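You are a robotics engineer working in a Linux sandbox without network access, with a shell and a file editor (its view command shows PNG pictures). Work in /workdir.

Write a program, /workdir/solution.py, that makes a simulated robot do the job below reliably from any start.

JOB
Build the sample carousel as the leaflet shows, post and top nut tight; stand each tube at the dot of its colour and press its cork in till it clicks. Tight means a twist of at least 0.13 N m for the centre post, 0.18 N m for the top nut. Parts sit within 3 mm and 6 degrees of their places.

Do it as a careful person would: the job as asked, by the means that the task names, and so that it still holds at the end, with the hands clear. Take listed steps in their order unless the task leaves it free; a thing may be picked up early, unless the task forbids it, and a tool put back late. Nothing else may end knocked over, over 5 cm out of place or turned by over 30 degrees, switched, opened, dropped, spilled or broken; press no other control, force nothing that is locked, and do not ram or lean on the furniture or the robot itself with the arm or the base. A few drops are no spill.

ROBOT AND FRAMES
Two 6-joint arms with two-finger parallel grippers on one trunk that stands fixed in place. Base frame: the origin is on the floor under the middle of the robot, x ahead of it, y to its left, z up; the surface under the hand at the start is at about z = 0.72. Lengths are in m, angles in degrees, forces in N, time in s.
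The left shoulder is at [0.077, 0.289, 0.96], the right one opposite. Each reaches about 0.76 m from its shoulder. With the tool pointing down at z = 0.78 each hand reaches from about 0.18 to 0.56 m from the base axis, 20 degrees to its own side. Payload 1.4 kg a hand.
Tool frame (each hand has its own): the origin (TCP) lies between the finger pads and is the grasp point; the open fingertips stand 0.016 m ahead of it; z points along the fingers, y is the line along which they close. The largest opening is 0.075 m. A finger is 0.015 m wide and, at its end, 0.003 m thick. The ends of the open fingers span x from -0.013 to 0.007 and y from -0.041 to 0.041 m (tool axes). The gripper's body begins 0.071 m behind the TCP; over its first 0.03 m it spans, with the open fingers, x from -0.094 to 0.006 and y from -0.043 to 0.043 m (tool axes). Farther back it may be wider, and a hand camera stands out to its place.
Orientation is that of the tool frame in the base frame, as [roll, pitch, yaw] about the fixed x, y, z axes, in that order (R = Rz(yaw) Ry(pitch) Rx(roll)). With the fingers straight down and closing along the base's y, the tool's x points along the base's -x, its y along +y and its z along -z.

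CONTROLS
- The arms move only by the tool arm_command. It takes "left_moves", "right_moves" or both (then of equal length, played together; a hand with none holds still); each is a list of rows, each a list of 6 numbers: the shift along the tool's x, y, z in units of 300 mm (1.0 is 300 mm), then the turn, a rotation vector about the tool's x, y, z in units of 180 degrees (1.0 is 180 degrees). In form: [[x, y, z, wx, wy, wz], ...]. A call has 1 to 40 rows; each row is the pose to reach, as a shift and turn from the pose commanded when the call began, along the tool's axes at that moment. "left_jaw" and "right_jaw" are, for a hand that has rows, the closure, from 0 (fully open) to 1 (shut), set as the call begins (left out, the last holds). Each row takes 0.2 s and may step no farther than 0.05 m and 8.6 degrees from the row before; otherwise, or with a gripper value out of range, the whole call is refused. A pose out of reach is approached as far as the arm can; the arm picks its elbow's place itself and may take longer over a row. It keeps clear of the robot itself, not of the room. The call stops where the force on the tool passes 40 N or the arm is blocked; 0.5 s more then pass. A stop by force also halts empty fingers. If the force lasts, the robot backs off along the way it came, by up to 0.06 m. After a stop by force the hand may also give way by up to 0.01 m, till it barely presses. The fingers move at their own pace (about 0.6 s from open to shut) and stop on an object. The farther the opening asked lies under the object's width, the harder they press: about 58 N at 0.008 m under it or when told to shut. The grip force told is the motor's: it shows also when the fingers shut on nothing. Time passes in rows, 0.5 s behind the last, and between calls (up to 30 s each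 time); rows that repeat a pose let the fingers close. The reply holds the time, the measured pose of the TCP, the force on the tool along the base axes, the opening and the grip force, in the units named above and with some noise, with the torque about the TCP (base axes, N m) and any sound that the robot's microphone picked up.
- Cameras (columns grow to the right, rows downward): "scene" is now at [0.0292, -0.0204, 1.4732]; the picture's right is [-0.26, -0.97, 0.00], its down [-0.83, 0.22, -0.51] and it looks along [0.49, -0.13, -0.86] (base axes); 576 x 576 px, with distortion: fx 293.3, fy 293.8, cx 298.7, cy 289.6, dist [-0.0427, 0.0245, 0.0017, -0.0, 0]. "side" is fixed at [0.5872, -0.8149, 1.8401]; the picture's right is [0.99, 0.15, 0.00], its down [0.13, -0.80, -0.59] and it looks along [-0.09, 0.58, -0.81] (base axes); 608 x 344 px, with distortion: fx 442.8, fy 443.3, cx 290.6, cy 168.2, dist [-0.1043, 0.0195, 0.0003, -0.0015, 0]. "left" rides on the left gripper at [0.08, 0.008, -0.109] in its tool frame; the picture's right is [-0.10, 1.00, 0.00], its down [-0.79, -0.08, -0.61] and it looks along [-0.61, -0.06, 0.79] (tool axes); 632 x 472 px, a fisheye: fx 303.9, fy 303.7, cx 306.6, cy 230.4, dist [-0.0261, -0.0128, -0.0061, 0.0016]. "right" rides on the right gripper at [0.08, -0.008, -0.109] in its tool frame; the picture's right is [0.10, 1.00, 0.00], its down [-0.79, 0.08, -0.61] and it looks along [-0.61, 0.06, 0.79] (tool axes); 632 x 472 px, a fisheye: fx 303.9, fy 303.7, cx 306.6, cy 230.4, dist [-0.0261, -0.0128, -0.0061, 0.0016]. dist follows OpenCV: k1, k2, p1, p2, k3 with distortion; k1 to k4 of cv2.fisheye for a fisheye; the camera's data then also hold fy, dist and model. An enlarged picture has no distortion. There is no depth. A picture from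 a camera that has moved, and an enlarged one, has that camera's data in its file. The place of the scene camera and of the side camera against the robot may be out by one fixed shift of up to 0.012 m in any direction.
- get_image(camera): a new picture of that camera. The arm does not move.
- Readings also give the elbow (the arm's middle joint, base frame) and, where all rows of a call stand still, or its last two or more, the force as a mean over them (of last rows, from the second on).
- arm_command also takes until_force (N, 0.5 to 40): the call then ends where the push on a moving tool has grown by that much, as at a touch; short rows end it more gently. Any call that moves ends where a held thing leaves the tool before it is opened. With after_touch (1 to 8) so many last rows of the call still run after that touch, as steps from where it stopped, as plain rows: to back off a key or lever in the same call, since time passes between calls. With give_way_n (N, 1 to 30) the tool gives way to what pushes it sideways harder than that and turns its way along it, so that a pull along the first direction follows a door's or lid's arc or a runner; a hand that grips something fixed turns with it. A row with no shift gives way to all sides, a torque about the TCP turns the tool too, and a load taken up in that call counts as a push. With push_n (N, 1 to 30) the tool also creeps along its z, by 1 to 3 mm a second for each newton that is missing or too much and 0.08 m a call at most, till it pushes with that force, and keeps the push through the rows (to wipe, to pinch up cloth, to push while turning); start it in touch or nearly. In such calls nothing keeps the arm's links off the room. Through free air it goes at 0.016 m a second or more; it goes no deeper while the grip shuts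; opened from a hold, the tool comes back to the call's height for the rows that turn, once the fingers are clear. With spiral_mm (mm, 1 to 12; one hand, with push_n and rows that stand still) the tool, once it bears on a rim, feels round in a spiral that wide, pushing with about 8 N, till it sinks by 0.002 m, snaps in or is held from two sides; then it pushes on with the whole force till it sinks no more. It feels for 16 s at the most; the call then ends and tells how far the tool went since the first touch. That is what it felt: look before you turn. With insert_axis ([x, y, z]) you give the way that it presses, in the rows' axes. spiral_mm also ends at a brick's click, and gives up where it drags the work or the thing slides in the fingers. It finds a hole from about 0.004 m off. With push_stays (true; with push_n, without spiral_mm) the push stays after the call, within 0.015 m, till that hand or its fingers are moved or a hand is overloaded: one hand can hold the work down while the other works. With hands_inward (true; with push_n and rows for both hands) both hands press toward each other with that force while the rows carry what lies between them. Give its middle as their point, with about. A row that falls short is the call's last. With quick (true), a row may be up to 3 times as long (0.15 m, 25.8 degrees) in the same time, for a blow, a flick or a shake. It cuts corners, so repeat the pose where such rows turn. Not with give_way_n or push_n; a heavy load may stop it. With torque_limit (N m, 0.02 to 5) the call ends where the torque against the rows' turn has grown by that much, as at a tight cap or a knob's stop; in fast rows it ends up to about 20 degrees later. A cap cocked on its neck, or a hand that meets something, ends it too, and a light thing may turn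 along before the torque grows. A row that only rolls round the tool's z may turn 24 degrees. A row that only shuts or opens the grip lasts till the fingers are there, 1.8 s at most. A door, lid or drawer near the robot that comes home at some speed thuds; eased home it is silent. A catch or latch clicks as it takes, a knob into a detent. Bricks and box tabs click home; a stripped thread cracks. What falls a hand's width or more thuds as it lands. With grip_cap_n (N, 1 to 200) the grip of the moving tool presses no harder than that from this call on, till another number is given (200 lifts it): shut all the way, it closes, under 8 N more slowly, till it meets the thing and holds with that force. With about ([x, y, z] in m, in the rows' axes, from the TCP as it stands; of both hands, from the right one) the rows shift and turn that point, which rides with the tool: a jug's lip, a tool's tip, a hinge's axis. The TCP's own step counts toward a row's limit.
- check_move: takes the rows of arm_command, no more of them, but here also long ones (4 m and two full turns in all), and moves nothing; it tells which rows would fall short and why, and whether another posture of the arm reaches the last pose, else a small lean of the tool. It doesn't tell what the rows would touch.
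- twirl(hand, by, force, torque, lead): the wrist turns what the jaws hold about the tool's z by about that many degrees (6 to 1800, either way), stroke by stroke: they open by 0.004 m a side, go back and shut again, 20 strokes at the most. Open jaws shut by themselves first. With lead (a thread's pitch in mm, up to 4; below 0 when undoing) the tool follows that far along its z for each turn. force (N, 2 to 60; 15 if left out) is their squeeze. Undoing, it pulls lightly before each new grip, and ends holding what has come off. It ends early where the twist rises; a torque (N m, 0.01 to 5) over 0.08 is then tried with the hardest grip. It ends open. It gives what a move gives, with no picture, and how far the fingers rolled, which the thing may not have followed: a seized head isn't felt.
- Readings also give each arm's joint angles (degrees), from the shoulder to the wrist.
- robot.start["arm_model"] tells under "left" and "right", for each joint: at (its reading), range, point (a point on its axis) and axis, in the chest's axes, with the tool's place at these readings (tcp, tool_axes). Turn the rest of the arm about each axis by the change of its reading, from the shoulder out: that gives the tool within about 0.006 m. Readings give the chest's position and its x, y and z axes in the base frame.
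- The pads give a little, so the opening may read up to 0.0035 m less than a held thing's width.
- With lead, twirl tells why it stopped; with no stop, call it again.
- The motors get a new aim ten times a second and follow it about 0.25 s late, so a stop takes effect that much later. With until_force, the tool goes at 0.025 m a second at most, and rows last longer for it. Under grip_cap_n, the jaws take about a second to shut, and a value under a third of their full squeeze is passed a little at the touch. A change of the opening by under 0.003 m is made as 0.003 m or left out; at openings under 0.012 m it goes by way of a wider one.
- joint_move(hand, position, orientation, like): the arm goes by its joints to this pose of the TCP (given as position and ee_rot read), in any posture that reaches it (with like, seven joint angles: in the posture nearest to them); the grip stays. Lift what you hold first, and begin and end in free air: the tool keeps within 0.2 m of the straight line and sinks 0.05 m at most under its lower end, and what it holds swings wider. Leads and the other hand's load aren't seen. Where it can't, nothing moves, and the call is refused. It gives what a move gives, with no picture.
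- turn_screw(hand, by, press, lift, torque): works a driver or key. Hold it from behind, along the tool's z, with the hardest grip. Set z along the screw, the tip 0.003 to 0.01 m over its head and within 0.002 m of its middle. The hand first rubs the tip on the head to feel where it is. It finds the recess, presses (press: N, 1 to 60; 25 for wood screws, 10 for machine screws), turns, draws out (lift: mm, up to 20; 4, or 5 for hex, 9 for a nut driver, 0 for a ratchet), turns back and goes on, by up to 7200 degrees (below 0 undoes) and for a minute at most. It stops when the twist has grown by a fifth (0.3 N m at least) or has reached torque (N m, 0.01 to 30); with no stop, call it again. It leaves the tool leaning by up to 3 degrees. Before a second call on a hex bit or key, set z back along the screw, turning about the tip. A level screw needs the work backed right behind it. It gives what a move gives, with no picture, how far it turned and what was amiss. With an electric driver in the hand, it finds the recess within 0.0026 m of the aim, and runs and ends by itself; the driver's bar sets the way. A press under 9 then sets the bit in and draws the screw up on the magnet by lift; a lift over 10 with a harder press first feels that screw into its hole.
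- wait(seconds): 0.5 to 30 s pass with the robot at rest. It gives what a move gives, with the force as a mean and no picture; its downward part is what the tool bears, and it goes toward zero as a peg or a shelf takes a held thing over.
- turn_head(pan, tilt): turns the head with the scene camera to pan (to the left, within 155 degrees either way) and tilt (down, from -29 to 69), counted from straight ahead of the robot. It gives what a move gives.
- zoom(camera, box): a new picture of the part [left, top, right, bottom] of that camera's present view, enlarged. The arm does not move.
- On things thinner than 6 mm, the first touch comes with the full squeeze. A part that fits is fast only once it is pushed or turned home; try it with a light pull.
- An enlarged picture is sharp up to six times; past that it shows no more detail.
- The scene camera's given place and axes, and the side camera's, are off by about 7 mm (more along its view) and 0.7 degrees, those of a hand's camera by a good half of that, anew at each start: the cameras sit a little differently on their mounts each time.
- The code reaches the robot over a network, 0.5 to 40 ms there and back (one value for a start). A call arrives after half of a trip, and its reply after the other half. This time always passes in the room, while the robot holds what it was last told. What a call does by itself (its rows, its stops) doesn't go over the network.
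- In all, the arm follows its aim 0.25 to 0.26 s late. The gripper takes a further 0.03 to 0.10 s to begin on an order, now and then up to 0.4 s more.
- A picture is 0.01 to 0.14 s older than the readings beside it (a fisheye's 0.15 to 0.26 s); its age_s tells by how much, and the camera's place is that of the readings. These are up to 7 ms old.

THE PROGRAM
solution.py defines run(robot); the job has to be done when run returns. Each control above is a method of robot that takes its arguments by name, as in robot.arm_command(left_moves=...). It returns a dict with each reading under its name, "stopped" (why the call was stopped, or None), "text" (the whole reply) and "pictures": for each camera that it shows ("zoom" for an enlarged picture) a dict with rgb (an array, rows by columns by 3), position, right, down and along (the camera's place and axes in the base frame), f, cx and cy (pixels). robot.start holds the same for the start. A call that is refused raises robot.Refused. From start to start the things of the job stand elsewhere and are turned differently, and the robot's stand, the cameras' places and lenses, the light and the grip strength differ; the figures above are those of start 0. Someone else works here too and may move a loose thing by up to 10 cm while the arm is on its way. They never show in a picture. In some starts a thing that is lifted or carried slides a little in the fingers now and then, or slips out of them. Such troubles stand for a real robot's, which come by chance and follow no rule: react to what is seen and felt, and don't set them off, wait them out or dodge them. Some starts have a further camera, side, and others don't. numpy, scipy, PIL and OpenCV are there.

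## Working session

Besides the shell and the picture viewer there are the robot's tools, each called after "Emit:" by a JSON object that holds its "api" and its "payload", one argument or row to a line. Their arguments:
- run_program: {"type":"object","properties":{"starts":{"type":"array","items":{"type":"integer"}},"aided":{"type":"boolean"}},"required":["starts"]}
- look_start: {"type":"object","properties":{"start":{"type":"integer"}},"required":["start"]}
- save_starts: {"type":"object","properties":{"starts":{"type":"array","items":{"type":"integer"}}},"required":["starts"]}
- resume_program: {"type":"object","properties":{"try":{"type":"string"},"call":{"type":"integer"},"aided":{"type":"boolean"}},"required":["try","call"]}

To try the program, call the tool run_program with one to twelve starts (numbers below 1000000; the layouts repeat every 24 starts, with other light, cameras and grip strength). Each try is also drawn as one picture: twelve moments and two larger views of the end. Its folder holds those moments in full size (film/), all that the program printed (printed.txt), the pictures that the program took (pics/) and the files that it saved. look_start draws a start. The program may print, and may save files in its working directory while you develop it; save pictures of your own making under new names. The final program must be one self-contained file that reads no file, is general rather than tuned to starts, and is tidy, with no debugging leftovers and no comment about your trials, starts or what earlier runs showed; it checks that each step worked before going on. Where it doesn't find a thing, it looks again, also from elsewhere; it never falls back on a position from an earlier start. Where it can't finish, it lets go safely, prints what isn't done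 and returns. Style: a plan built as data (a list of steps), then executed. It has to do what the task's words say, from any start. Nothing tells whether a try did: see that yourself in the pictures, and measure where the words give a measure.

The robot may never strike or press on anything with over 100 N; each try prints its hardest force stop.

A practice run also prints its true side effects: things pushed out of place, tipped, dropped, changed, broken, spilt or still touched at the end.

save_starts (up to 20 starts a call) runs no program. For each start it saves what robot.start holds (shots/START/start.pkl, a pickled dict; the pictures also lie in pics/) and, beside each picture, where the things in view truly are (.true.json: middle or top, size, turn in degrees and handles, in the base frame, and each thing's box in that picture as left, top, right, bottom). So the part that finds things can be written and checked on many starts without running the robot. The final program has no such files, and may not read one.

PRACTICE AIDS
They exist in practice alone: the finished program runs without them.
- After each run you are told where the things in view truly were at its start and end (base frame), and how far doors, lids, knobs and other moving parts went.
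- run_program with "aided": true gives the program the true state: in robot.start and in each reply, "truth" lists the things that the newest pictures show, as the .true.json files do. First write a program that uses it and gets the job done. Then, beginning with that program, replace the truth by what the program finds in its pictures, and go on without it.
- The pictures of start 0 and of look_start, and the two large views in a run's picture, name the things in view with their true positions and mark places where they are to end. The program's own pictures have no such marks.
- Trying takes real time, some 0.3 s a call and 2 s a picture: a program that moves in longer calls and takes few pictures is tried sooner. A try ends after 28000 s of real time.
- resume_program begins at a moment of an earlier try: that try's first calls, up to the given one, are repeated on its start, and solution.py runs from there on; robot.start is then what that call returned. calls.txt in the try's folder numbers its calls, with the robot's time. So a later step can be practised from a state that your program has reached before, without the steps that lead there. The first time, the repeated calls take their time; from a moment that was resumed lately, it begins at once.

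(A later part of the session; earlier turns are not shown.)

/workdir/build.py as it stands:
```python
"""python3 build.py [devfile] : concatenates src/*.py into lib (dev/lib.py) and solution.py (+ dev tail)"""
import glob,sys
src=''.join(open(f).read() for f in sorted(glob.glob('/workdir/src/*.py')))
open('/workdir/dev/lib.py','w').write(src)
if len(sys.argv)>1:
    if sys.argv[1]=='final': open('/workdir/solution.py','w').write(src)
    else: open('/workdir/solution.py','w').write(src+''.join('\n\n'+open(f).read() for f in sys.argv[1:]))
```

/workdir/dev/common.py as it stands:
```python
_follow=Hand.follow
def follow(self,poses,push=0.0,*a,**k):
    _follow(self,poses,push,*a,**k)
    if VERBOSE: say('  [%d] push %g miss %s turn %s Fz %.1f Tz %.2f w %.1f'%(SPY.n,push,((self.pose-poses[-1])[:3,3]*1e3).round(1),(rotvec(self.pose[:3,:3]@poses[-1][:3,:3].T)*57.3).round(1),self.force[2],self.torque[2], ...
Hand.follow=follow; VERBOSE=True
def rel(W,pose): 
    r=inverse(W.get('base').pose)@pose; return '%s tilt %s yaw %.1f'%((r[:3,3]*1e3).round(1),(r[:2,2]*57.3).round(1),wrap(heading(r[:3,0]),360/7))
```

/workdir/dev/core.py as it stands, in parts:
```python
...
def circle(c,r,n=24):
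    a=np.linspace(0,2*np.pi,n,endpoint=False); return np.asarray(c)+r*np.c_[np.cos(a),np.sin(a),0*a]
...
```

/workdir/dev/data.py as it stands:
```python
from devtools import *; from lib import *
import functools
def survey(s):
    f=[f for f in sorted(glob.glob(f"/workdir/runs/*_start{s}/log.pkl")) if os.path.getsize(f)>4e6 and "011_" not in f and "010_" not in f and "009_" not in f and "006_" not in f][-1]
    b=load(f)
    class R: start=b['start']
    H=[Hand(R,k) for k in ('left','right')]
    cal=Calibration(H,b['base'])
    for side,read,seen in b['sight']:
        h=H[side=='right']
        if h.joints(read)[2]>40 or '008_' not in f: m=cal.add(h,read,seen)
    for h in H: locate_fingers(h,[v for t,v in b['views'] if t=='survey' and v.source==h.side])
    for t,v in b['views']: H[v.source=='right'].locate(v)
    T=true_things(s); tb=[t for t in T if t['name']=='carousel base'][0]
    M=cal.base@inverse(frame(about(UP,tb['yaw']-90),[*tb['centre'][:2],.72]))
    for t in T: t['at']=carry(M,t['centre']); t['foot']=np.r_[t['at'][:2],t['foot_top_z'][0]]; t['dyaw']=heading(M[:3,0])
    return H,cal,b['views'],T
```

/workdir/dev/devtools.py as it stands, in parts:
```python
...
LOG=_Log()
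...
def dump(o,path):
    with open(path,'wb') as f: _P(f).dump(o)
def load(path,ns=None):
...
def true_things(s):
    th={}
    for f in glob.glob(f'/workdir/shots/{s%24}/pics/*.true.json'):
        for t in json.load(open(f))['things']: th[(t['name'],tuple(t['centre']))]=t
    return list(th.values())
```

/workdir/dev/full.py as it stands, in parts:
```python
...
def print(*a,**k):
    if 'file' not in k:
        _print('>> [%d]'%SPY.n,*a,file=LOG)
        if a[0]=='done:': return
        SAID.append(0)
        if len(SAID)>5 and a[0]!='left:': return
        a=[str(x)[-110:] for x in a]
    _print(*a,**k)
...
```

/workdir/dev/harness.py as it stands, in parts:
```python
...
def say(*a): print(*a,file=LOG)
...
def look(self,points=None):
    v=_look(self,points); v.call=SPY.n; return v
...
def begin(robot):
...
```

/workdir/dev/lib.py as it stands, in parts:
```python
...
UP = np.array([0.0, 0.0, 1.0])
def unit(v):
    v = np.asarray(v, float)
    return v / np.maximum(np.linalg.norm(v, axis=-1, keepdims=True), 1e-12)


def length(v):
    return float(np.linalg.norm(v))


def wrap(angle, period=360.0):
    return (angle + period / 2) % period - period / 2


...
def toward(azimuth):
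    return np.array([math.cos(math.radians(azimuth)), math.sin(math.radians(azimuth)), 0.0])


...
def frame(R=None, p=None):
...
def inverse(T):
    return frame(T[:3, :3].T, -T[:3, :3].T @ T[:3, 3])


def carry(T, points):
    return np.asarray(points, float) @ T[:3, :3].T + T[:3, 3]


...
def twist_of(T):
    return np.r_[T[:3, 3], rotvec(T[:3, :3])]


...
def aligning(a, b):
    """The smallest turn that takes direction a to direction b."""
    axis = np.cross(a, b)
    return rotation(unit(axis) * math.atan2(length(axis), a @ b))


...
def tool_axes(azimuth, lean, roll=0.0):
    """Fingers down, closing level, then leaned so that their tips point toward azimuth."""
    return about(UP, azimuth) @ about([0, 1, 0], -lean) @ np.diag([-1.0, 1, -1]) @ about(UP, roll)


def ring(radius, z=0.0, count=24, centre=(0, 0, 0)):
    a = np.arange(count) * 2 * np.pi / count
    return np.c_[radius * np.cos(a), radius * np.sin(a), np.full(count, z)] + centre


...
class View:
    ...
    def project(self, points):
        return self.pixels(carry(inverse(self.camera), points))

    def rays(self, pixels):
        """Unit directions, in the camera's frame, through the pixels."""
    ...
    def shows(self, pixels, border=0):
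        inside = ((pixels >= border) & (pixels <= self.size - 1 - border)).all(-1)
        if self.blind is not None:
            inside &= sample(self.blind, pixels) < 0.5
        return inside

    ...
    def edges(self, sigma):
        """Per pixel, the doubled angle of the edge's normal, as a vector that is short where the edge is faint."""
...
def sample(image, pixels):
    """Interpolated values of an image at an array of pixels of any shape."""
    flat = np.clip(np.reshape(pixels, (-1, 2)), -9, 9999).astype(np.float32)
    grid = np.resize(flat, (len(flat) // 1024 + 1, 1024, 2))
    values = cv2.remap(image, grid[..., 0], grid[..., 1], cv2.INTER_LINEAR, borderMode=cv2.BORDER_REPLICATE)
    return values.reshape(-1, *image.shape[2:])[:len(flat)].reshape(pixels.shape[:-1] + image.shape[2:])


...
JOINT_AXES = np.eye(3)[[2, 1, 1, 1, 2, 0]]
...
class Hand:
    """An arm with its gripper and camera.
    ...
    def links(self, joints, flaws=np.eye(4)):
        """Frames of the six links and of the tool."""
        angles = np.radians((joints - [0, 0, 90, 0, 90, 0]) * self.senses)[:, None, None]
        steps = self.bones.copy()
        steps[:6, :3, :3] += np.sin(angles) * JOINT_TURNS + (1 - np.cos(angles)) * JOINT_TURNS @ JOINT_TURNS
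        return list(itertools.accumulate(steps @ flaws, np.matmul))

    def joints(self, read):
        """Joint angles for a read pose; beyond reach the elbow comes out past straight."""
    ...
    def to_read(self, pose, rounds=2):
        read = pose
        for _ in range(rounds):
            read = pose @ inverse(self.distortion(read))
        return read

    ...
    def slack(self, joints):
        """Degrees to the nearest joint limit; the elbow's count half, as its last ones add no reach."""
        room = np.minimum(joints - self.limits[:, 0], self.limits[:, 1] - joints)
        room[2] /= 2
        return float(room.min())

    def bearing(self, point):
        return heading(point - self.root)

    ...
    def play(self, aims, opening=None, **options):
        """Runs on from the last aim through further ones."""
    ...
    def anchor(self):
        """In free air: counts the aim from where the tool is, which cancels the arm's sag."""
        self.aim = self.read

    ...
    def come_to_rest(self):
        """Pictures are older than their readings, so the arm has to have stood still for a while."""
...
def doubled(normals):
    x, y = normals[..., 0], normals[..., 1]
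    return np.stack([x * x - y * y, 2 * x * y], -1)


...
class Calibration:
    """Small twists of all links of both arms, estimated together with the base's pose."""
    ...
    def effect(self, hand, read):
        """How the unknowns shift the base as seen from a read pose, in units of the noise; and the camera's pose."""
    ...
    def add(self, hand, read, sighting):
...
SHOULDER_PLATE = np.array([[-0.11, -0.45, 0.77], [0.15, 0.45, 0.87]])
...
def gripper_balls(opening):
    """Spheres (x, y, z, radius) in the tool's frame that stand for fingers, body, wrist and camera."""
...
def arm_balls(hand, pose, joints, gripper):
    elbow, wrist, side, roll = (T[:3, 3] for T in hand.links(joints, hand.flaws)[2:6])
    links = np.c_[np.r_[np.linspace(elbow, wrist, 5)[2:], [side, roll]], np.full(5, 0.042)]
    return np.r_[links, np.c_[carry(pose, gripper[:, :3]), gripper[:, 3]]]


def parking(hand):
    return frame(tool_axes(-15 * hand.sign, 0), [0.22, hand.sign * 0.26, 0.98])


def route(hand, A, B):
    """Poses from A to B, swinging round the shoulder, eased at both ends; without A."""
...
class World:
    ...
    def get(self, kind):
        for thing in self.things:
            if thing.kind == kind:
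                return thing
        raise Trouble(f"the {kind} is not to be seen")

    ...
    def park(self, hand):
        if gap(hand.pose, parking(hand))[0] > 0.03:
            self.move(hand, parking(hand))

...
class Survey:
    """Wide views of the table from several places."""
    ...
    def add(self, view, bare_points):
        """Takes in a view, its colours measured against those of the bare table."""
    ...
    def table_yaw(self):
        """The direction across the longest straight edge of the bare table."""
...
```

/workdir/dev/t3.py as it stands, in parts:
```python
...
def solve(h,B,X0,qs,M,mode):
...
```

View /workdir/v/m.png

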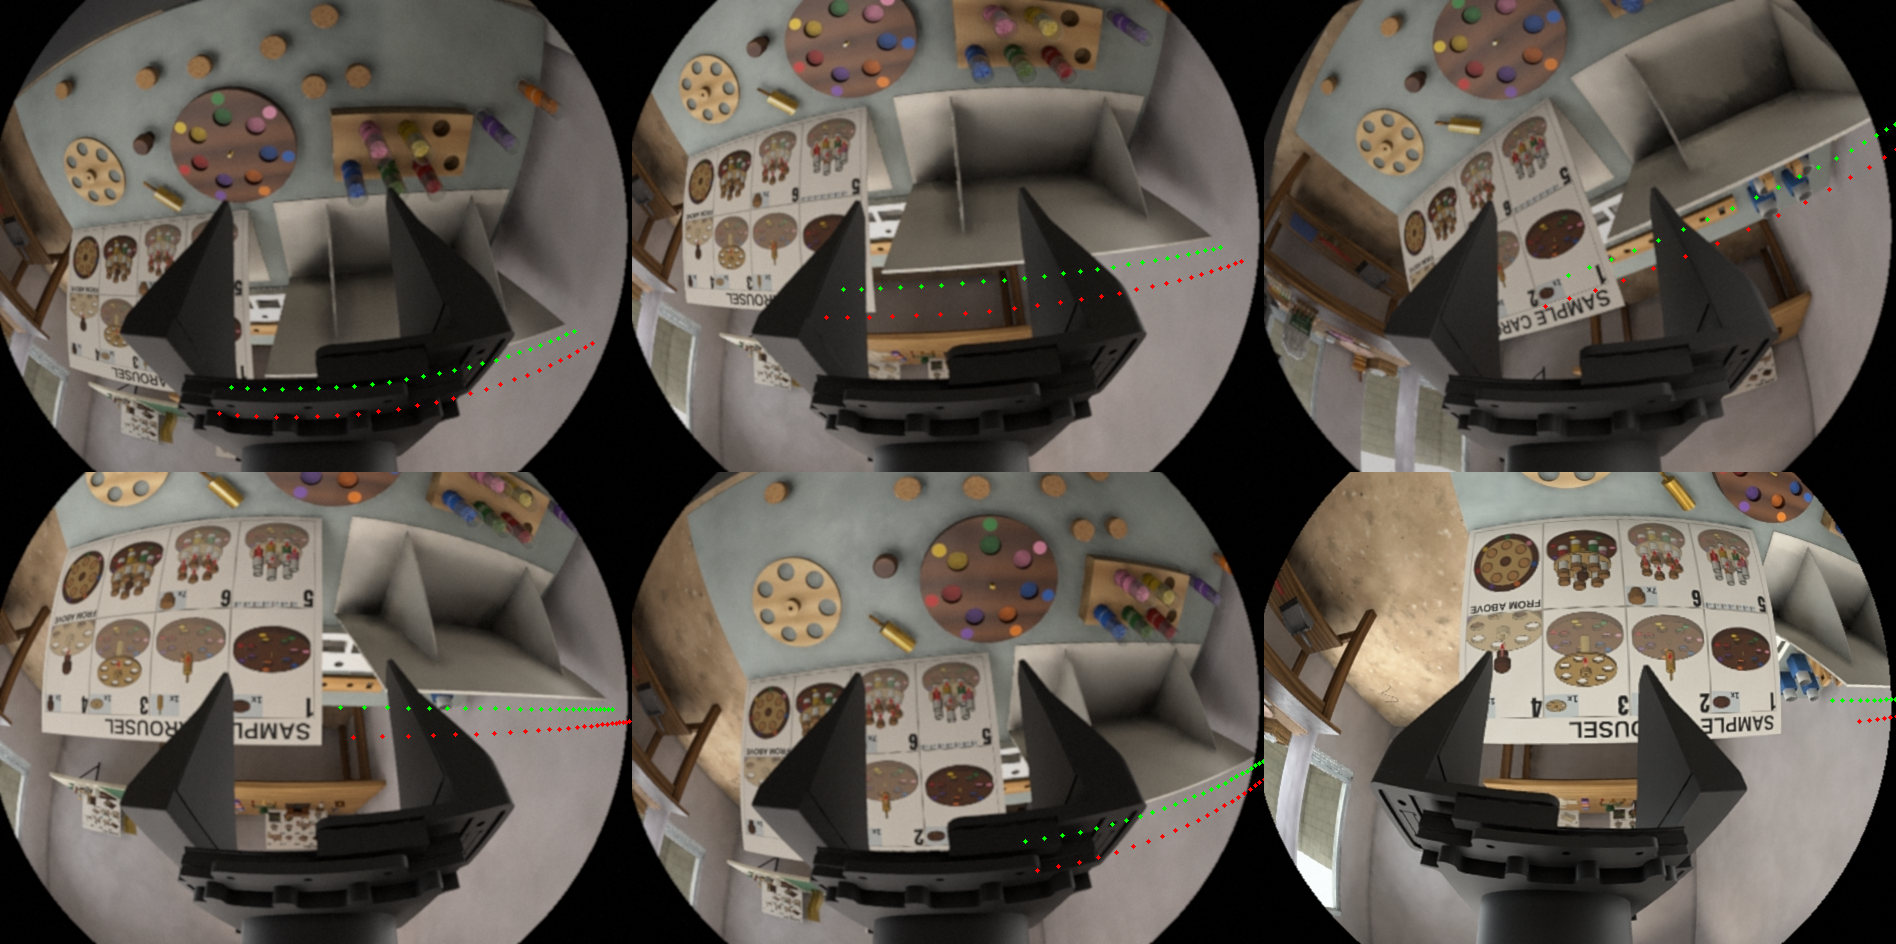

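```bash
cd /workdir/dev; cat > t31.py <<'E'
from devtools import *; from lib import *
d=load('../runs/025_start57/sv/0083.pkl'); V=d['views']; b=d['base'][:3,3]
def tri(obs):
    A=np.zeros((3,3)); r=np.zeros(3)
    for i,p in obs:
        v=V[i]; u=v.camera[:3,:3]@v.rays(np.array([p],float))[0]; M=np.eye(3)-np.outer(u,u); A+=M; r+=M@v.camera[:3,3]
    X=np.linalg.solve(A,r); return X,X-b,[ (V[i].project(X)-p).round(1) for i,p in obs]
print(tri([(0,(564,324)),(1,(579,236)),(3,(607,225))]))
print(tri([(1,(250,272)),(2,(344,237)),(0,(263,380))]))
print('foot',tri([(0,(273,203)),(1,(261,97)),(2,(307,78)),(3,(351,45)),(4,(382,174))]))
st=load('../runs/025_start57/st/0507_trouble.pkl')
print(st['world']['extent'],st['world']['directions'])
h=object.__new__(Hand); h.__dict__.update(st['hands'][0]); print(h.pose); print([T[:3,3] for T in h.links(h.joints(h.read),h.flaws)], h.joints(h.read))
E
python3 t31.py
```

```text
(array([0.502 , 0.6053, 0.9849]), array([0.1407, 0.4545, 0.2649]), [array([ 0.2, -0.4]), array([-0.6, -0.4]), array([0.3, 0.8])])
(array([0.4943, 0.1959, 0.9929]), array([0.133 , 0.0451, 0.2729]), [array([-0.7,  1.6]), array([-3.2,  1.4]), array([ 2.9, -1.5])])
foot (array([0.473 , 0.1905, 0.7168]), array([ 0.1117,  0.0397, -0.0032]), [array([ 0.3, -0.2]), array([-0.8,  0.9]), array([0.5, 0.5]), array([-0.4, -0.6]), array([ 0.7, -0.8])])
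[ 0.4788  0.658   0.5982  0.2753 -0.1774 -0.0134  0.1926  0.4521] [[ 1.      0.    ]
 [ 0.7071  0.7071]
 [ 0.      1.    ]
 [-0.7071  0.7071]
 [-1.      0.    ]
 [-0.7071 -0.7071]
 [-0.     -1.    ]
 [ 0.7071 -0.7071]]
[[-0.9761 -0.1541  0.1532  0.4274]
 [-0.1541  0.988   0.0117  0.3131]
 [-0.1532 -0.0122 -0.9881  0.8308]
 [ 0.      0.      0.      1.    ]]
[array([0.0576, 0.2998, 0.9156]), array([0.0768, 0.3006, 0.9552]), array([0.211 , 0.3069, 1.1831]), array([0.4361, 0.3185, 1.0725]), array([0.4464, 0.3188, 0.9992]), array([0.4523, 0.3191, 0.9644]), array([0.4316, 0.3135, 0.8285])] [-2.3366 30.3409 99.1799 38.7652 90.1639  3.6851]
```

```bash
cd /workdir/dev; cat t15.py | head -50; ls ../runs/*/sv/00*.pkl ../runs/008*/log.pkl w/ | tr '\n' ' '
```

```text
from data import *; import time,sys,copy
NAMES={'mint':'green','chamomile':'yellow','hibiscus':'red','lavender':'purple','marigold':'orange','cornflower':'blue','rose':'pink'}
def kind(t):
    n=t['name']; w=n.split()
    return NAMES[w[0]]+' tube' if w[0] in NAMES else w[-1]
if __name__=='__main__':
  for s in map(int,sys.argv[1:]):
    H,cal,V,T=survey(s); t0=time.time()
    S=Survey([v for t,v in V if t=='survey'],cal.base); base=Thing('base',BASE,cal.base,True)
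    F=S.find({n:k.count+1 for n,k in KINDS.items()},[base],{'post'},[]); out=[]; cnt={}; th_=[base]
    for th,m in F:
        cnt[th.kind]=cnt.get(th.kind,0)+1
        mid=carry(th.pose,UP*th.shape.height/2); d=min(length((mid-t['at'])[:2]) for t in T if kind(t)==th.kind)*1e3
        if cnt[th.kind]>KINDS[th.kind].count: out.append('(%s %d)'%(th.kind[:3],m*100) if m>.1 else '')
        else:
            th_.append(th)
            if th.kind!='cork' or cnt['cork']==7: out.append('%s %d%s'%(th.kind[:3],m*100,'!%d'%d if d>7 and th.kind!='cork' else ''))
    print(s,' '.join(o for o in out if o),'%.0fs'%(time.time()-t0),flush=True)
    W=World(H); W.things=th_; W.clutter=S.clutter(th_); W.fence(S.table_yaw()); print("   yaw %.1f"%S.table_yaw(),T[0]["dyaw"]); W.bare=S.bare(th_)
    for h in H: h.robot=None; h.reply={k:v for k,v in h.reply.items() if k!='pictures'}
    os.makedirs('w',exist_ok=True); dump(W,f'w/{s}.pkl')
../runs/008_start0/log.pkl ../runs/008_start1/log.pkl ../runs/008_start10/log.pkl ../runs/008_start11/log.pkl ../runs/008_start2/log.pkl ../runs/008_start3/log.pkl ../runs/008_start4/log.pkl ../runs/008_start5/log.pkl ../runs/008_start6/log.pkl ../runs/008_start7/log.pkl ../runs/008_start8/log.pkl ../runs/008_start9/log.pkl ../runs/024_start24/sv/0086.pkl ../runs/024_start27/sv/0088.pkl ../runs/024_start33/sv/0084.pkl ../runs/024_start39/sv/0089.pkl ../runs/025_start25/sv/0087.pkl ../runs/025_start26/sv/0087.pkl ../runs/025_start29/sv/0086.pkl ../runs/025_start48/sv/0086.pkl ../runs/025_start51/sv/0087.pkl ../runs/025_start57/sv/0083.pkl  w/: 0.pkl 1.pkl 11.pkl 13.pkl 18.pkl 2.pkl 3.pkl 4.pkl 5.pkl 6.pkl 7.pkl 8.pkl 9.pkl 
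```

```bash
cd /workdir/dev; cat > t32.py <<'E'
from devtools import *; from lib import *
for f in sorted(glob.glob('../runs/*/sv/00*.pkl')):
    d=load(f); V=d['views']; b=d['base'][:3,3]
    S=Survey(V,d['base']); yaw=S.table_yaw(); yaw=wrap(yaw+20,90)-20
    def score(back,z,lat):
        P=np.array([b*[1,1,0]+back*toward(yaw)+s*toward(yaw+90)+z*UP for s in lat]); tot=0;n=0
        for v in V:
            u=v.project(P); t=v.project(P+1e-4*toward(yaw+90))-u; ok=v.shows(u,3)
            if ok.sum()>4: tot+=(sample(v.edges(1),u[ok])*doubled(unit(t[ok,::-1]*[1,-1]))).sum(); n+=ok.sum()
        return tot/(n+20)
    lat=np.arange(.08,.42,.015)
    top=max((score(k,z,lat),k,z) for k in np.arange(.09,.2,.002) for z in np.arange(.96,1.03,.002))
    foot=max((score(k,.72,lat),k) for k in np.arange(.09,.16,.001))
    lf=max((score(k,.72,np.arange(-.35,0,.015)),k) for k in np.arange(.09,.16,.001))
    print(f[8:20],'yaw',yaw,'top',np.round(top,3),'foot',np.round(foot,3),'leaflet',np.round(lf,3))
E
python3 t32.py
```

```text
024_start24/ yaw -47.0 top [0.669 0.156 0.978] foot [0.614 0.109] leaflet [0.68  0.112]
024_start27/ yaw -3.0 top [0.759 0.156 0.976] foot [0.473 0.104] leaflet [0.671 0.114]
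024_start33/ yaw 0.0 top [0.737 0.15  0.98 ] foot [0.849 0.107] leaflet [0.861 0.118]
024_start39/ yaw 0.0 top [0.65  0.132 0.986] foot [0.453 0.104] leaflet [0.654 0.126]
025_start25/ yaw -45.0 top [0.336 0.188 0.962] foot [0.646 0.108] leaflet [0.741 0.116]
025_start26/ yaw 0.0 top [0.645 0.148 0.982] foot [0.503 0.111] leaflet [0.749 0.114]
025_start29/ yaw -47.0 top [0.624 0.182 0.968] foot [0.562 0.111] leaflet [0.729 0.116]
025_start48/ yaw -46.0 top [0.642 0.154 0.978] foot [0.589 0.111] leaflet [0.743 0.111]
025_start51/ yaw -3.0 top [0.786 0.152 0.978] foot [0.454 0.104] leaflet [0.679 0.115]
025_start57/ yaw 0.0 top [0.711 0.154 0.976] foot [0.86  0.108] leaflet [0.687 0.119]
```

```bash
cd /workdir
cat > dev/e40.py <<'E'
def run(robot):
    W,_=begin(robot); L,R=W.hands
    try:
        W.park(R); W.park(L)
        for k,(az,lean) in enumerate(((0,0),(80,0))):
            P=frame(tool_axes(az,lean),[.30,.14,.93]); L.anchor(); L.play([L.to_read(p) for p in route(L,L.pose,P)]); L.come_to_rest()
            Q=frame(tool_axes(75,85),[.30,-.08,1.16]); R.anchor(); R.play([R.to_read(p) for p in route(R,R.pose,Q)]); v=R.look(); 
            dump(dict(v=v,links=L.links(L.joints(L.read),L.flaws),pose=L.pose,op=L.opening),'side%d.pkl'%k)
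        R.anchor(); R.play([R.to_read(p) for p in route(R,R.pose,parking(R))]); R.come_to_rest(); W.park(L)
        rng=np.random.default_rng(1); out=[]
        for h in (R,L):
            n=0
            while n<260:
                p=rng.uniform([.14,-.5,.73],[.3,.5,1.0]); 
                if p[1]*h.sign<-.3: continue
                P=frame(tool_axes(h.bearing(p)+rng.uniform(-110,110),rng.choice([-24,-16,-8,0,8,16,24,32,48])),p)
                j=h.joints(P)
                if h.slack(j)<3: continue
                B=arm_balls(h,P,j,gripper_balls(.04)); c=B[:,:3]; d=(np.linalg.norm(c-c.clip(*SHOULDER_PLATE),axis=1)-B[:,3]).min()
                if d<-.02 or d>.09: continue
                rows=[twist_of(inverse(h.aim)@T)/np.repeat([.3,np.pi],3) for T in [P]]
                r=robot.check_move(**{h.side+'_moves':np.round(rows,6).tolist()}); n+=1
                out.append((h.side,P,j,d,r['text']))
                if n<4: say(r['text'],[k for k in r])
        pickle.dump(out,open('check.pkl','wb'))
    except Exception: traceback.print_exc(file=LOG)
E
ls runs/025_start29/st | head -3; echo /workdir/runs/025_start29/st/0086_make_und_the_base.pkl > dev/resume.txt; python3 build.py dev/harness.py dev/common.py dev/e40.py
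```

```text
0086_make_und_the_base.pkl
0086_stand_base's_stud.pkl
0130_tightten_the_post.pkl
```

Emit:
{"api": "resume_program", "payload": {
  "try": "025_start29",
  "call": 86
}}

```text
start 29: the program ran to its end; ended at 137 s after 536 calls; force stops 0; side effects: none; picture: runs/026_start29/film.png
truly, at the start (base frame, m): carousel base middle [0.442, -0.159, 0.736], turned -135.0 degrees; tube disc middle [0.232, -0.363, 0.729], turned -140.0 degrees; mint tube middle [0.608, -0.014, 0.771], turned -143.0 degrees; chamomile tube middle [0.508, 0.063, 0.767], turned -178.0 degrees; hibiscus tube middle [0.648, 0.017, 0.771], turned -143.0 degrees; lavender tube middle [0.533, 0.142, 0.767], turned 51.0 degrees; marigold tube middle [0.688, 0.047, 0.771], turned -143.0 degrees; cornflower tube middle [0.62, -0.091, 0.767], turned -133.0 degrees; rose tube middle [0.554, 0.016, 0.771], turned -143.0 degrees; centre post middle [0.359, -0.292, 0.731], turned -130.0 degrees; top nut middle [0.32, -0.253, 0.737], turned -69.0 degrees; cork middle [0.412, 0.076, 0.733], turned -51.0 degrees; cork middle [0.395, -0.014, 0.733], turned -74.0 degrees; cork middle [0.334, 0.003, 0.733], turned -37.0 degrees; cork middle [0.354, -0.049, 0.733], turned -125.0 degrees; cork middle [0.299, -0.077, 0.733], turned -162.0 degrees
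truly, at the end (base frame, m): carousel base middle [0.442, -0.159, 0.736], turned -135.0 degrees; tube disc middle [0.232, -0.363, 0.729], turned -140.0 degrees; mint tube middle [0.608, -0.014, 0.771], turned -143.0 degrees; chamomile tube middle [0.508, 0.063, 0.767], turned -178.0 degrees; hibiscus tube middle [0.648, 0.017, 0.771], turned -143.0 degrees; lavender tube middle [0.533, 0.142, 0.767], turned 51.0 degrees; marigold tube middle [0.688, 0.047, 0.771], turned -143.0 degrees; cornflower tube middle [0.62, -0.091, 0.767], turned -133.0 degrees; rose tube middle [0.554, 0.016, 0.771], turned -143.0 degrees; centre post middle [0.359, -0.292, 0.731], turned -130.0 degrees; top nut middle [0.32, -0.253, 0.737], turned -69.0 degrees; cork middle [0.412, 0.076, 0.733], turned -51.0 degrees; cork middle [0.395, -0.014, 0.733], turned -74.0 degrees; cork middle [0.334, 0.003, 0.733], turned -37.0 degrees; cork middle [0.354, -0.049, 0.733], turned -125.0 degrees; cork middle [0.299, -0.077, 0.733], turned -162.0 degrees
```

```bash
cd /workdir/dev; cat ../runs/026_start29/dev.log | cut -c1-400; cat > t33.py <<'E'
from devtools import *; from lib import *
ims=[]
for k in (0,1):
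    d=load(f'../runs/026_start29/side{k}.pkl'); v=d['v']; im=cv2.resize(v.rgb[...,::-1],None,fx=1.5,fy=1.5,interpolation=cv2.INTER_CUBIC)
    elbow,wrist,side,roll=(T[:3,3] for T in d['links'][2:6])
    B=np.r_[np.c_[np.r_[np.linspace(elbow,wrist,5)[2:],[side,roll]],np.full(5,.042)],np.c_[carry(d['pose'],gripper_balls(d['op'])[:25,:3]),gripper_balls(d['op'])[:25,3]]]
    for b in B:
        R=aligning(UP,unit(b[:3]-v.camera[:3,3])); P=ring(b[3],0,30)@R.T+b[:3]
        for u in v.project(P): cv2.circle(im,tuple((u*1.5).round().astype(int).tolist()),1,(0,255,0),-1)
    ims.append(im)
cv2.imwrite('../v/m.png',np.hstack(ims))
E
python3 t33.py
```

```text
every row is in reach ['stopped', 'text', 'every row is in reach', 'pictures']
every row is in reach ['stopped', 'text', 'every row is in reach', 'pictures']
right hand would fall short: row 1 (row 1: the arm would meet the robot's body; short by 0.157 m and 19.0 degrees; no clear posture reaches the last pose from here) ['stopped', 'text', 'right hand would fall short', 'pictures']
every row is in reach ['stopped', 'text', 'every row is in reach', 'pictures']
every row is in reach ['stopped', 'text', 'every row is in reach', 'pictures']
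every row is in reach ['stopped', 'text', 'every row is in reach', 'pictures']
```

View /workdir/v/m.png

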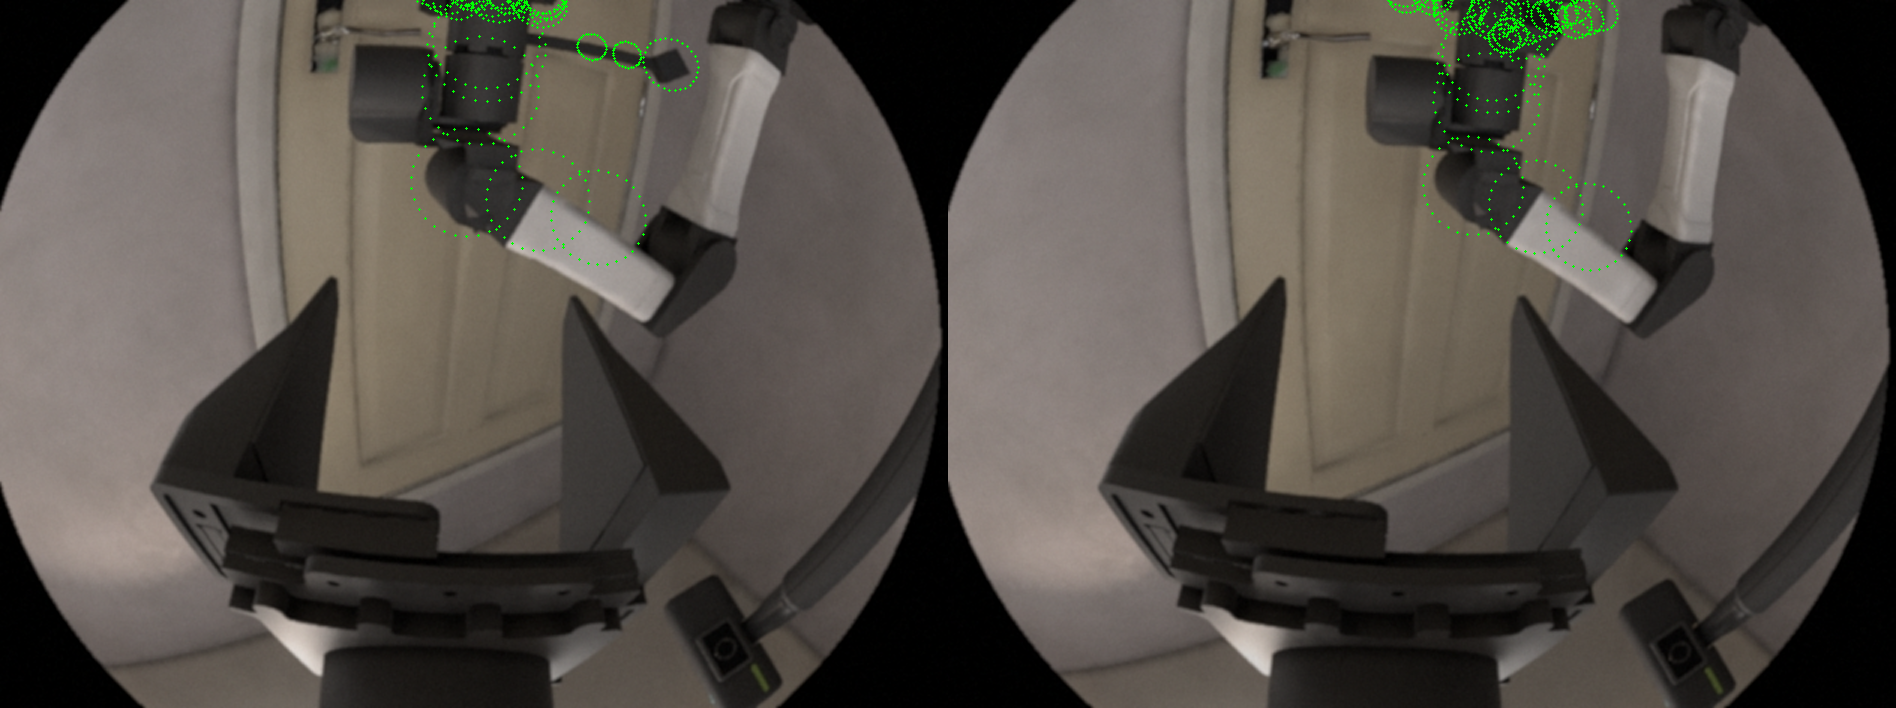

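```bash
cd /workdir/dev; cat > t34.py <<'E'
from devtools import *; from lib import *
D=pickle.load(open('../runs/026_start29/check.pkl','rb'))
import re,collections
def cls(t):
    if 'every row' in t: return 'ok'
    return re.sub(r'[\d.]+','#',t)[:230]
for k,v in collections.Counter(cls(d[4]) for d in D).most_common(12): print(v,k)
for lo in np.arange(-.02,.09,.01):
    s=[d for d in D if lo<=d[3]<lo+.01]; print('%.2f'%lo,len(s),'bad',sum('every row' not in d[4] for d in s),'noposture',sum('no clear posture' in d[4] for d in s))
E
python3 t34.py
```

```text
299 ok
60 left hand would fall short: row # (row #: the arm would meet the robot's body; short by # m and # degrees; no clear posture reaches the last pose from here)
46 right hand would fall short: row # (row #: the arm would meet the robot's body; short by # m and # degrees; no clear posture reaches the last pose from here)
14 right hand would fall short: row # (row #: the arm would meet the robot's body; short by # m and # degrees; no clear posture reaches the last pose from here; it does with the tool turned by [-#, #, #] degrees about the base axes)
11 left hand would fall short: row # (row #: the arm would meet the robot's body; short by # m and # degrees; no clear posture reaches the last pose from here; it does with the tool turned by [-#, #, #] degrees about the base axes)
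10 right hand would fall short: row # (row #: the arm would meet the robot's body; short by # m and # degrees; no clear posture reaches the last pose from here; it does with the tool turned by [#, #, #] degrees about the base axes)
9 right hand would fall short: row # (row #: the arm would meet the robot's body; short by # m and # degrees; another posture of the arm reaches the last pose)
9 right hand would fall short: row # (row #: the arm would meet the robot's body; short by # m and # degrees; no clear posture reaches the last pose from here; it does with the tool turned by [-#, #, -#] degrees about the base axes)
9 left hand would fall short: row # (row #: the arm would meet the robot's body; short by # m and # degrees; no clear posture reaches the last pose from here; it does with the tool turned by [-#, #, -#] degrees about the base axes)
7 right hand would fall short: row # (row #: the arm would meet the other arm; short by # m and # degrees; no clear posture reaches the last pose from here; it does with the tool turned by [#, #, #] degrees about the base axes)
7 left hand would fall short: row # (row #: the arm would meet the other arm; short by # m and # degrees; no clear posture reaches the last pose from here; it does with the tool turned by [-#, #, -#] degrees about the base axes)
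6 left hand would fall short: row # (row #: the arm would meet the other arm; short by # m and # degrees; no clear posture reaches the last pose from here; it does with the tool turned by [-#, -#, #] degrees about the base axes)
-0.02 98 bad 96 noposture 96
-0.01 70 bad 58 noposture 56
0.00 45 bad 29 noposture 26
0.01 44 bad 14 noposture 11
0.02 44 bad 7 noposture 5
0.03 35 bad 4 noposture 3
0.04 32 bad 3 noposture 2
0.05 43 bad 4 noposture 4
0.06 35 bad 2 noposture 2
0.07 35 bad 2 noposture 2
0.08 39 bad 2 noposture 2
```

```bash
cd /workdir/dev; cat >> t34.py <<'E'
class R: start=pickle.load(open('/workdir/shots/5/start.pkl','rb'))
H={k:Hand(R,k) for k in ('left','right')}
for s,P,j,d,t in sorted(D,key=lambda d:d[3]):
    bad='no clear posture' in t
    if (bad and d>0.008) or (not bad and d<-0.004):
        h=H[s]; B=arm_balls(h,P,j,gripper_balls(.04)); c=B[:,:3]; dd=np.linalg.norm(c-c.clip(*SHOULDER_PLATE),axis=1)-B[:,3]; i=dd.argmin()
        sh=h.links(j)[1][:3,3]; el=h.links(j)[2][:3,3]
        def seg(a,b): 
            u=((c-a)@(b-a)/((b-a)@(b-a))).clip(0,1); q=np.linalg.norm(c-a-u[:,None]*(b-a),axis=1)-B[:,3]; q[:3]=1; return '%d(%d)'%(q.min()*1e3,q.argmin())
        print(s[0],'BAD' if bad else 'ok ','other' if 'other arm' in t else 'body','d %d ball %d at %s'%(d*1e3,i,(c[i]*1e3).round()),'base',seg(h.root-.05*UP,sh),'upper',seg(sh,el),j.round().astype(int))
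E
python3 t34.py | tail -n +24
```

```text
r ok  body d -19 ball 27 at [ 151. -143.  865.] base 56(14) upper 58(18) [ 44  -8 150  56 135 114]
r ok  body d -14 ball 27 at [144. 242. 875.] base 443(22) upper 237(3) [66 77 39 63 74 93]
l ok  body d -8 ball 27 at [ 95.  76. 881.] base 185(17) upper 192(17) [ 57  12 136  22 103  56]
r ok  body d -7 ball 25 at [158. -70. 787.] base 228(17) upper 239(3) [ 64  39 120  28 113 -73]
r ok  body d -7 ball 18 at [ 159. -443.  825.] base 146(14) upper 160(3) [-37  16 150   6 104  63]
l BAD body d 8 ball 76 at [165. -72. 880.] base 304(14) upper 262(3) [ 59  34 105  30  43 -76]
l BAD other d 8 ball 27 at [ 178. -212.  873.] base 369(25) upper 224(3) [ 67  60  54  73 113 109]
l BAD body d 8 ball 17 at [175. 295. 813.] base 111(17) upper 139(3) [  5  16 154   9  90  63]
l BAD body d 8 ball 27 at [179. 402. 830.] base 141(27) upper 168(27) [-42  11 151 -14  91   2]
r BAD body d 8 ball 27 at [179. -39. 834.] base 249(14) upper 243(3) [ 44  35 122  19  97  60]
r BAD body d 9 ball 17 at [170. -83. 885.] base 218(17) upper 220(17) [ 53  16 127  26  60 -69]
l BAD body d 9 ball 31 at [161. 343. 872.] base 20(27) upper 13(27) [-12 -43 152  56  95  17]
l BAD other d 9 ball 70 at [ 170. -204.  872.] base 401(17) upper 232(3) [74 59 50 67 97 54]
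r BAD body d 11 ball 25 at [177. -20. 852.] base 283(25) upper 254(3) [ 61  38 104  40  82 -99]
r BAD body d 11 ball 62 at [ 163. -339.  882.] base 39(27) upper 40(29) [  4 -54 163  46 111  38]
r BAD body d 11 ball 30 at [163. -49. 810.] base 202(14) upper 203(14) [ 50  24 119  44  75  67]
l BAD body d 11 ball 54 at [165.  68. 876.] base 166(27) upper 143(27) [ 66  20 111  57  93 -21]
l BAD other d 12 ball 36 at [ 156. -155.  883.] base 372(14) upper 232(3) [ 73  46  60  66  67 -69]
l BAD body d 12 ball 54 at [167. 380. 868.] base 53(14) upper 56(14) [-11 -17 150  49  98 -75]
r BAD other d 15 ball 85 at [164. 174. 895.] base 394(17) upper 212(17) [ 74  65  36  81  98 -73]
l BAD body d 15 ball 31 at [145. 247. 887.] base 15(17) upper 15(17) [ 47 -33 145  71 114  98]
r BAD other d 15 ball 45 at [164. 128. 882.] base 356(27) upper 193(27) [ 77  52  50  78  90 -42]
l BAD body d 19 ball 27 at [190. 376. 825.] base 136(27) upper 167(27) [-37  10 154 -15  97  11]
l BAD other d 19 ball 30 at [ 148. -243.  891.] base 415(17) upper 206(17) [ 86  64  25  82 121  72]
r BAD other d 20 ball 36 at [149. 155. 892.] base 355(22) upper 228(3) [68 45 62 70 74 99]
l BAD body d 21 ball 38 at [173. 190. 874.] base 24(27) upper 23(27) [ 37 -19 143  49  90  -3]
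l BAD body d 24 ball 30 at [174. 322. 879.] base 42(14) upper 42(14) [-29 -42 150  58  70 -56]
l BAD other d 24 ball 14 at [ 187. -175.  886.] base 345(27) upper 266(3) [67 46 78 32 90  0]
r BAD other d 25 ball 63 at [181. 162. 877.] base 352(27) upper 187(27) [ 73  58  45  68  87 -18]
r BAD other d 32 ball 27 at [132. 178. 923.] base 390(14) upper 231(3) [ 72  53  53  68 121  78]
l BAD other d 34 ball 27 at [ 181. -156.  915.] base 433(27) upper 227(27) [74 69 26 53 93  4]
r BAD body d 35 ball 31 at [ 182. -240.  888.] base 4(27) upper 1(27) [ 13 -59 155  53  85  -8]
l BAD other d 43 ball 22 at [ 209. -179.  843.] base 379(27) upper 216(27) [ 64  68  47  65  90 -36]
l BAD other d 48 ball 62 at [ 204. -200.  884.] base 395(17) upper 230(3) [ 73  55  50  68 105  65]
l BAD other d 51 ball 22 at [ 212. -155.  896.] base 447(18) upper 221(22) [ 60  81  22  74  42 -85]
l BAD other d 55 ball 62 at [208. -75. 893.] base 281(27) upper 216(27) [ 66  37  80  55  87 -21]
r BAD other d 57 ball 63 at [211. 136. 890.] base 329(27) upper 149(27) [67 59 43 78 90  9]
r BAD other d 59 ball 31 at [208. 114. 888.] base 318(27) upper 144(27) [66 52 47 81 90 14]
l BAD other d 63 ball 27 at [173. -49. 950.] base 326(27) upper 257(3) [ 65  37  79  42 100  24]
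r BAD other d 63 ball 54 at [212. 105. 897.] base 347(18) upper 219(3) [ 72  46  60  77 114  98]
l BAD other d 71 ball 14 at [ 220. -183.  923.] base 404(27) upper 238(27) [ 64  60  44  55  79 -25]
l BAD body d 78 ball 31 at [200. 373. 933.] base 19(27) upper 7(27) [-20 -52 144  56  89  -2]
l BAD other d 81 ball 30 at [ 153. -152.  953.] base 379(27) upper 224(3) [ 74  41  51  74  70 -53]
l BAD other d 87 ball 22 at [ 190. -118.  965.] base 381(14) upper 218(3) [ 65  56  44  78  82 -75]
```

```bash
cd /workdir/dev; cat > t35.py <<'E'
from devtools import *; from lib import *
from scipy.optimize import differential_evolution
D=pickle.load(open('../runs/026_start29/check.pkl','rb'))
class R: start=pickle.load(open('/workdir/shots/5/start.pkl','rb'))
H={k:Hand(R,k) for k in ('left','right')}
st=load('../runs/025_start29/st/0086_make_und_the_base.pkl'); HH={}
for d in st['hands']: h=object.__new__(Hand); h.__dict__.update(d); HH[h.side]=h
print(R.start['arm_model']['left']['point'][:3], H['left'].root)
Bs=[];bad=[];own=[];oth=[]
for s,P,j,d,t in D:
    h=H[s]; B=arm_balls(h,P,j,gripper_balls(.075)); c=B[:,:3]; L=h.links(j)
    def seg(a,b):
        u=((c-a)@(b-a)/((b-a)@(b-a))).clip(0,1); q=np.linalg.norm(c-a-u[:,None]*(b-a),axis=1)-B[:,3]; q[:3]=1; return q.min()
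    o=H['left' if s=='right' else 'right']; Q=HH[o.side].to_read(parking(o)); O=arm_balls(o,Q,o.joints(Q),gripper_balls(.075))
    Bs.append(B); bad.append(0 if 'no clear' not in t else 2 if 'other arm' in t else 1); own.append((seg(h.root-.05*UP,L[1][:3,3]),seg(L[1][:3,3],L[2][:3,3])))
    oth.append((np.linalg.norm(c[:,None]-O[:,:3],axis=2)-B[:,3:]-O[:,3]).min())
Bs=np.array(Bs);bad=np.array(bad);own=np.array(own);oth=np.array(oth)
print('other: bad',np.sort(oth[bad==2])[-12:],'ok',np.sort(oth[bad==0])[:12])
m=bad<2
def dist(x):
    c=Bs[...,:3]; r=Bs[...,3].copy(); r[:,27]+=x[4]
    d=(np.linalg.norm(c-c.clip([-.11,-x[7],x[2]],[x[0],x[7],x[1]]),axis=2)-r).min(1)-x[3]
    return np.min([d,own[:,0]-x[5],own[:,1]-x[6]],axis=0)
def cost(x): d=dist(x)*np.where(bad==1,-1,1); return np.log1p(np.log1p(np.exp((-d[m]/.002).clip(-30,30)))).sum()
r=differential_evolution(cost,[(.13,.18),(.84,.9),(.74,.83),(0,.03),(-.01,.01),(0,.07),(0,.06),(.4,.5)],seed=0,maxiter=60,popsize=8); print(r.x,r.fun)
d=dist(r.x); print('bad',np.sort(d[bad==1])[-10:],'ok',np.sort(d[bad==0])[:10])
E
python3 t35.py
```

```text
[[0.06, 0.3, -0.0409], [0.0781, 0.3086, 0.0], [0.0781, 0.3086, 0.0]] [0.06   0.3    0.9191]
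other: bad [-0.0095 -0.0093 -0.0074 -0.0038 -0.0027  0.0002  0.0032  0.0077  0.0137  0.0152  0.0187  0.0252] ok [-0.0175 -0.0164 -0.0149 -0.0137 -0.0113 -0.0102 -0.0098 -0.0093 -0.0048 -0.0039 -0.003  -0.0022]
[ 0.1451  0.8445  0.8223  0.0157 -0.0006  0.0309  0.0271  0.4239] 30.15682657322104
bad [-0.0007 -0.0004 -0.0002  0.0003  0.0014  0.0028  0.0039  0.0053  0.0095  0.0117] ok [-0.0136 -0.0114 -0.0101 -0.0079 -0.006  -0.0046 -0.0044 -0.0029 -0.0025 -0.0008]
```

```bash
cd /workdir/dev; cat > t36.py <<'E'
from devtools import *; from lib import *
sets=load('calsets.pkl'); print([(n,len(b['sight'])) for n,b in sets], sets[0][1].keys())
import re
for f in sorted(glob.glob('../runs/025*/sv/00*.pkl')):
    d=load(f); print(f,len(d['cal']))
E
python3 t36.py
```

```text
[('008_start0', 16), ('008_start1', 16), ('008_start11', 16), ('008_start2', 16), ('008_start3', 16), ('008_start4', 16), ('008_start5', 16), ('008_start6', 16), ('008_start7', 16), ('008_start8', 16), ('008_start9', 16), ('010_start15', 24), ('012_start13', 23), ('012_start18', 23)] dict_keys(['start', 'base', 'sight'])
../runs/025_start25/sv/0087.pkl 23
../runs/025_start26/sv/0087.pkl 24
../runs/025_start29/sv/0086.pkl 22
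../runs/025_start48/sv/0086.pkl 23
../runs/025_start51/sv/0087.pkl 23
../runs/025_start57/sv/0083.pkl 20
```

```bash
cd /workdir/dev; cat > t37.py <<'E'
from devtools import *; from lib import *
from scipy.optimize import minimize
def getsets():
    sets=[(n,b['start'],b['base'],b['sight']) for n,b in load('calsets.pkl')]
    for f in sorted(glob.glob('../runs/02[5-9]*/sv/00*.pkl')+glob.glob('../runs/0[3-9]*/sv/00*.pkl')):
        d=load(f)
        if d.get('cal'): sets.append((f.split('/')[2],d['start'],d['base'],d['cal']))
    return sets
def prep():
  out=[]
  for n,start,base,sight in getsets():
    class R: pass
    R.start=start; H={k:Hand(R,k) for k in ('left','right')}
    S=[(H[s],r,seen) for s,r,seen in sight if H[s].joints(r)[2]>25]
    t=[t for t in true_things(int(n.split('start')[1])) if 'base' in t['name']][0]
    cal=Calibration(list(H.values()),frame(base[:3,:3],t['centre'])); cal.DOUBT=cal.DOUBT.copy(); cal.DOUBT[-6:-4]=.0005
    for h,r,seen in S: cal.add(h,r,seen)
    A=[];m=[];J=[];L=[];side=[]
    for h,r,seen in S:
        a,cam=cal.effect(h,r); A.append(a); m.append(twist_of(inverse(cam@seen)@cal.base)/cal.NOISE+a@cal.state); J.append(h.joints(r)); L.append(h.links(J[-1])); side.append(h.side=='right')
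    out.append(dict(n=n,A=np.array(A),m=np.array(m),J=np.array(J),L=np.array(L),side=np.array(side),dist=np.array([length(s[2][:3,3]) for s in S])))
  pickle.dump(out,open('calprep.pkl','wb'))
if __name__=='__main__': prep()
E
python3 t37.py; cat > t38.py <<'E'
from devtools import *; from lib import *
from scipy.optimize import minimize
D=[d for d in pickle.load(open('calprep.pkl','rb')) if d['n']!='008_start5']
def torques(d,x):
    L=d['L']; ms=[(1,1.4,[0,0,.132]),(2,1.,[.12,0,.05]),(3,.47,[.06,0,x.get('z4',.05)]),(4,.4,[0,0,0]),(5,.8,[.05,0,x.get('z6',-.005)])]
    T=np.zeros((len(L),6))
    for k,m,c in ms:
        p=L[:,k,:3,:3]@np.array(c)+L[:,k,:3,3]
        for i in range(k+1): T[:,i]+=(np.cross(p-L[:,i,:3,3],-9.81*m*UP)*(L[:,i,:3,:3]@JOINT_AXES[i])).sum(1)
    return T
def system(d,x):
    A=d['A']; n=len(A); e=lambda k:math.exp(x[k])
    link=np.r_[np.c_[np.full((6,3),e('t')*1e-3),np.radians(e('r')+np.array([e('j1'),e('j23'),e('j23'),e('j456'),e('j456'),e('j456')])[:,None]*JOINT_AXES)].ravel(),[e('ct')*1e-3]*3,[math.radians(e('cr'))]*3]
    doubt=np.r_[link,link,x.get('free',.0004),x.get('free',.0004),1e-4,1e-4,1e-4,.5]
    tq=torques(d,x); col=np.stack([np.where(d['side'][:,None],A[:,:,42+6*i+3:42+6*i+6]@JOINT_AXES[i],A[:,:,6*i+3:6*i+6]@JOINT_AXES[i]) for i in range(6)],2)*math.radians(1)
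    m=d['m'].copy(); E=[]
    for i in range(1,6):
        for k,f in (('b',np.tanh(tq[:,i]/math.exp(x.get('w',-3)))),('c',tq[:,i])):
            v=col[:,:,i]*f[:,None]
            m-=v*x.get(k+str(i+1),0)
            if 's'+k+str(i+1) in x: E+=[v*(d['side']==s)[:,None]*e('s'+k+str(i+1)) for s in (0,1)]
    M=np.c_[(A*doubt).reshape(6*n,-1),np.array(E).reshape(-1,6*n).T]
    N=np.zeros((6*n,6*n))
    for k in range(n):
        jn=col[k]*np.array([e('n1'),e('n23'),e('n23'),e('n4'),e('n56'),e('n56')])
        N[6*k:6*k+6,6*k:6*k+6]=np.diag(np.repeat([e('nt')/.7,e('nr')/.1],3)**2)+jn@jn.T
    return M,m.ravel(),N,doubt
def ev(x):
    tot=0
    for d in D:
        M,m,N,_=system(d,x); c=np.linalg.cholesky(M@M.T+N); import scipy.linalg as sl; z=sl.solve_triangular(c,m,lower=True); tot+=z@z/2+np.log(np.diag(c)).sum()
    return tot
def opt(x,keys):
    r=minimize(lambda v:ev({**x,**dict(zip(keys,v))}),[x[k] for k in keys],method='L-BFGS-B',options=dict(maxiter=25,eps=1e-4)); x={**x,**dict(zip(keys,r.x))}
    print(round(r.fun,1),{k:round(math.exp(v) if k[0] not in 'bcz' or k in('ct','cr') else v,3) for k,v in x.items()},flush=True); return x
if __name__=='__main__':
    l=math.log
    x=dict(t=l(2),r=l(.15),j1=l(2),j23=l(2),j456=l(2),ct=l(4),cr=l(.5),nt=l(.7),nr=l(.1),n1=l(.01),n23=l(.01),n4=l(.01),n56=l(.01)); print(ev(x))
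    x.update(n1=l(.05),n23=l(.05),n4=l(.2),n56=l(.1))
    x=opt(x,list(x)); pickle.dump(x,open('x0.pkl','wb'))
    x.update(b2=0,b3=0,b4=.3,b5=.1,b6=0,c2=0,c3=0,c4=0,c5=0,z4=.05,z6=-.005,w=-3); x=opt(x,list(x)); pickle.dump(x,open('x1.pkl','wb'))
E
OMP_NUM_THREADS=1 timeout 560 python3 t38.py
```

```text
5035.31439565701
3669.3 {'t': 1.996, 'r': 0.239, 'j1': 0.446, 'j23': 0.013, 'j456': 1.628, 'ct': 4.175, 'cr': 0.065, 'nt': 0.915, 'nr': 0.072, 'n1': 0.075, 'n23': 0.165, 'n4': 0.024, 'n56': 0.119}
3566.5 {'t': 1.957, 'r': 0.244, 'j1': 0.448, 'j23': 0.013, 'j456': 1.6, 'ct': 4.203, 'cr': 0.065, 'nt': 0.872, 'nr': 0.067, 'n1': 0.073, 'n23': 0.124, 'n4': 0.024, 'n56': 0.111, 'b2': np.float64(-0.234), 'b3': np.float64(-0.033), 'b4': np.float64(0.057), 'b5': np.float64(-0.007), 'b6': np.float64(0.046), 'c2': np.float64(0.055), 'c3': np.float64(0.048), 'c4': np.float64(0.238), 'c5': np.float64(-0.126), 'z4': np.float64(-0.009), 'z6': np.float64(-0.008), 'w': 0.05}
```

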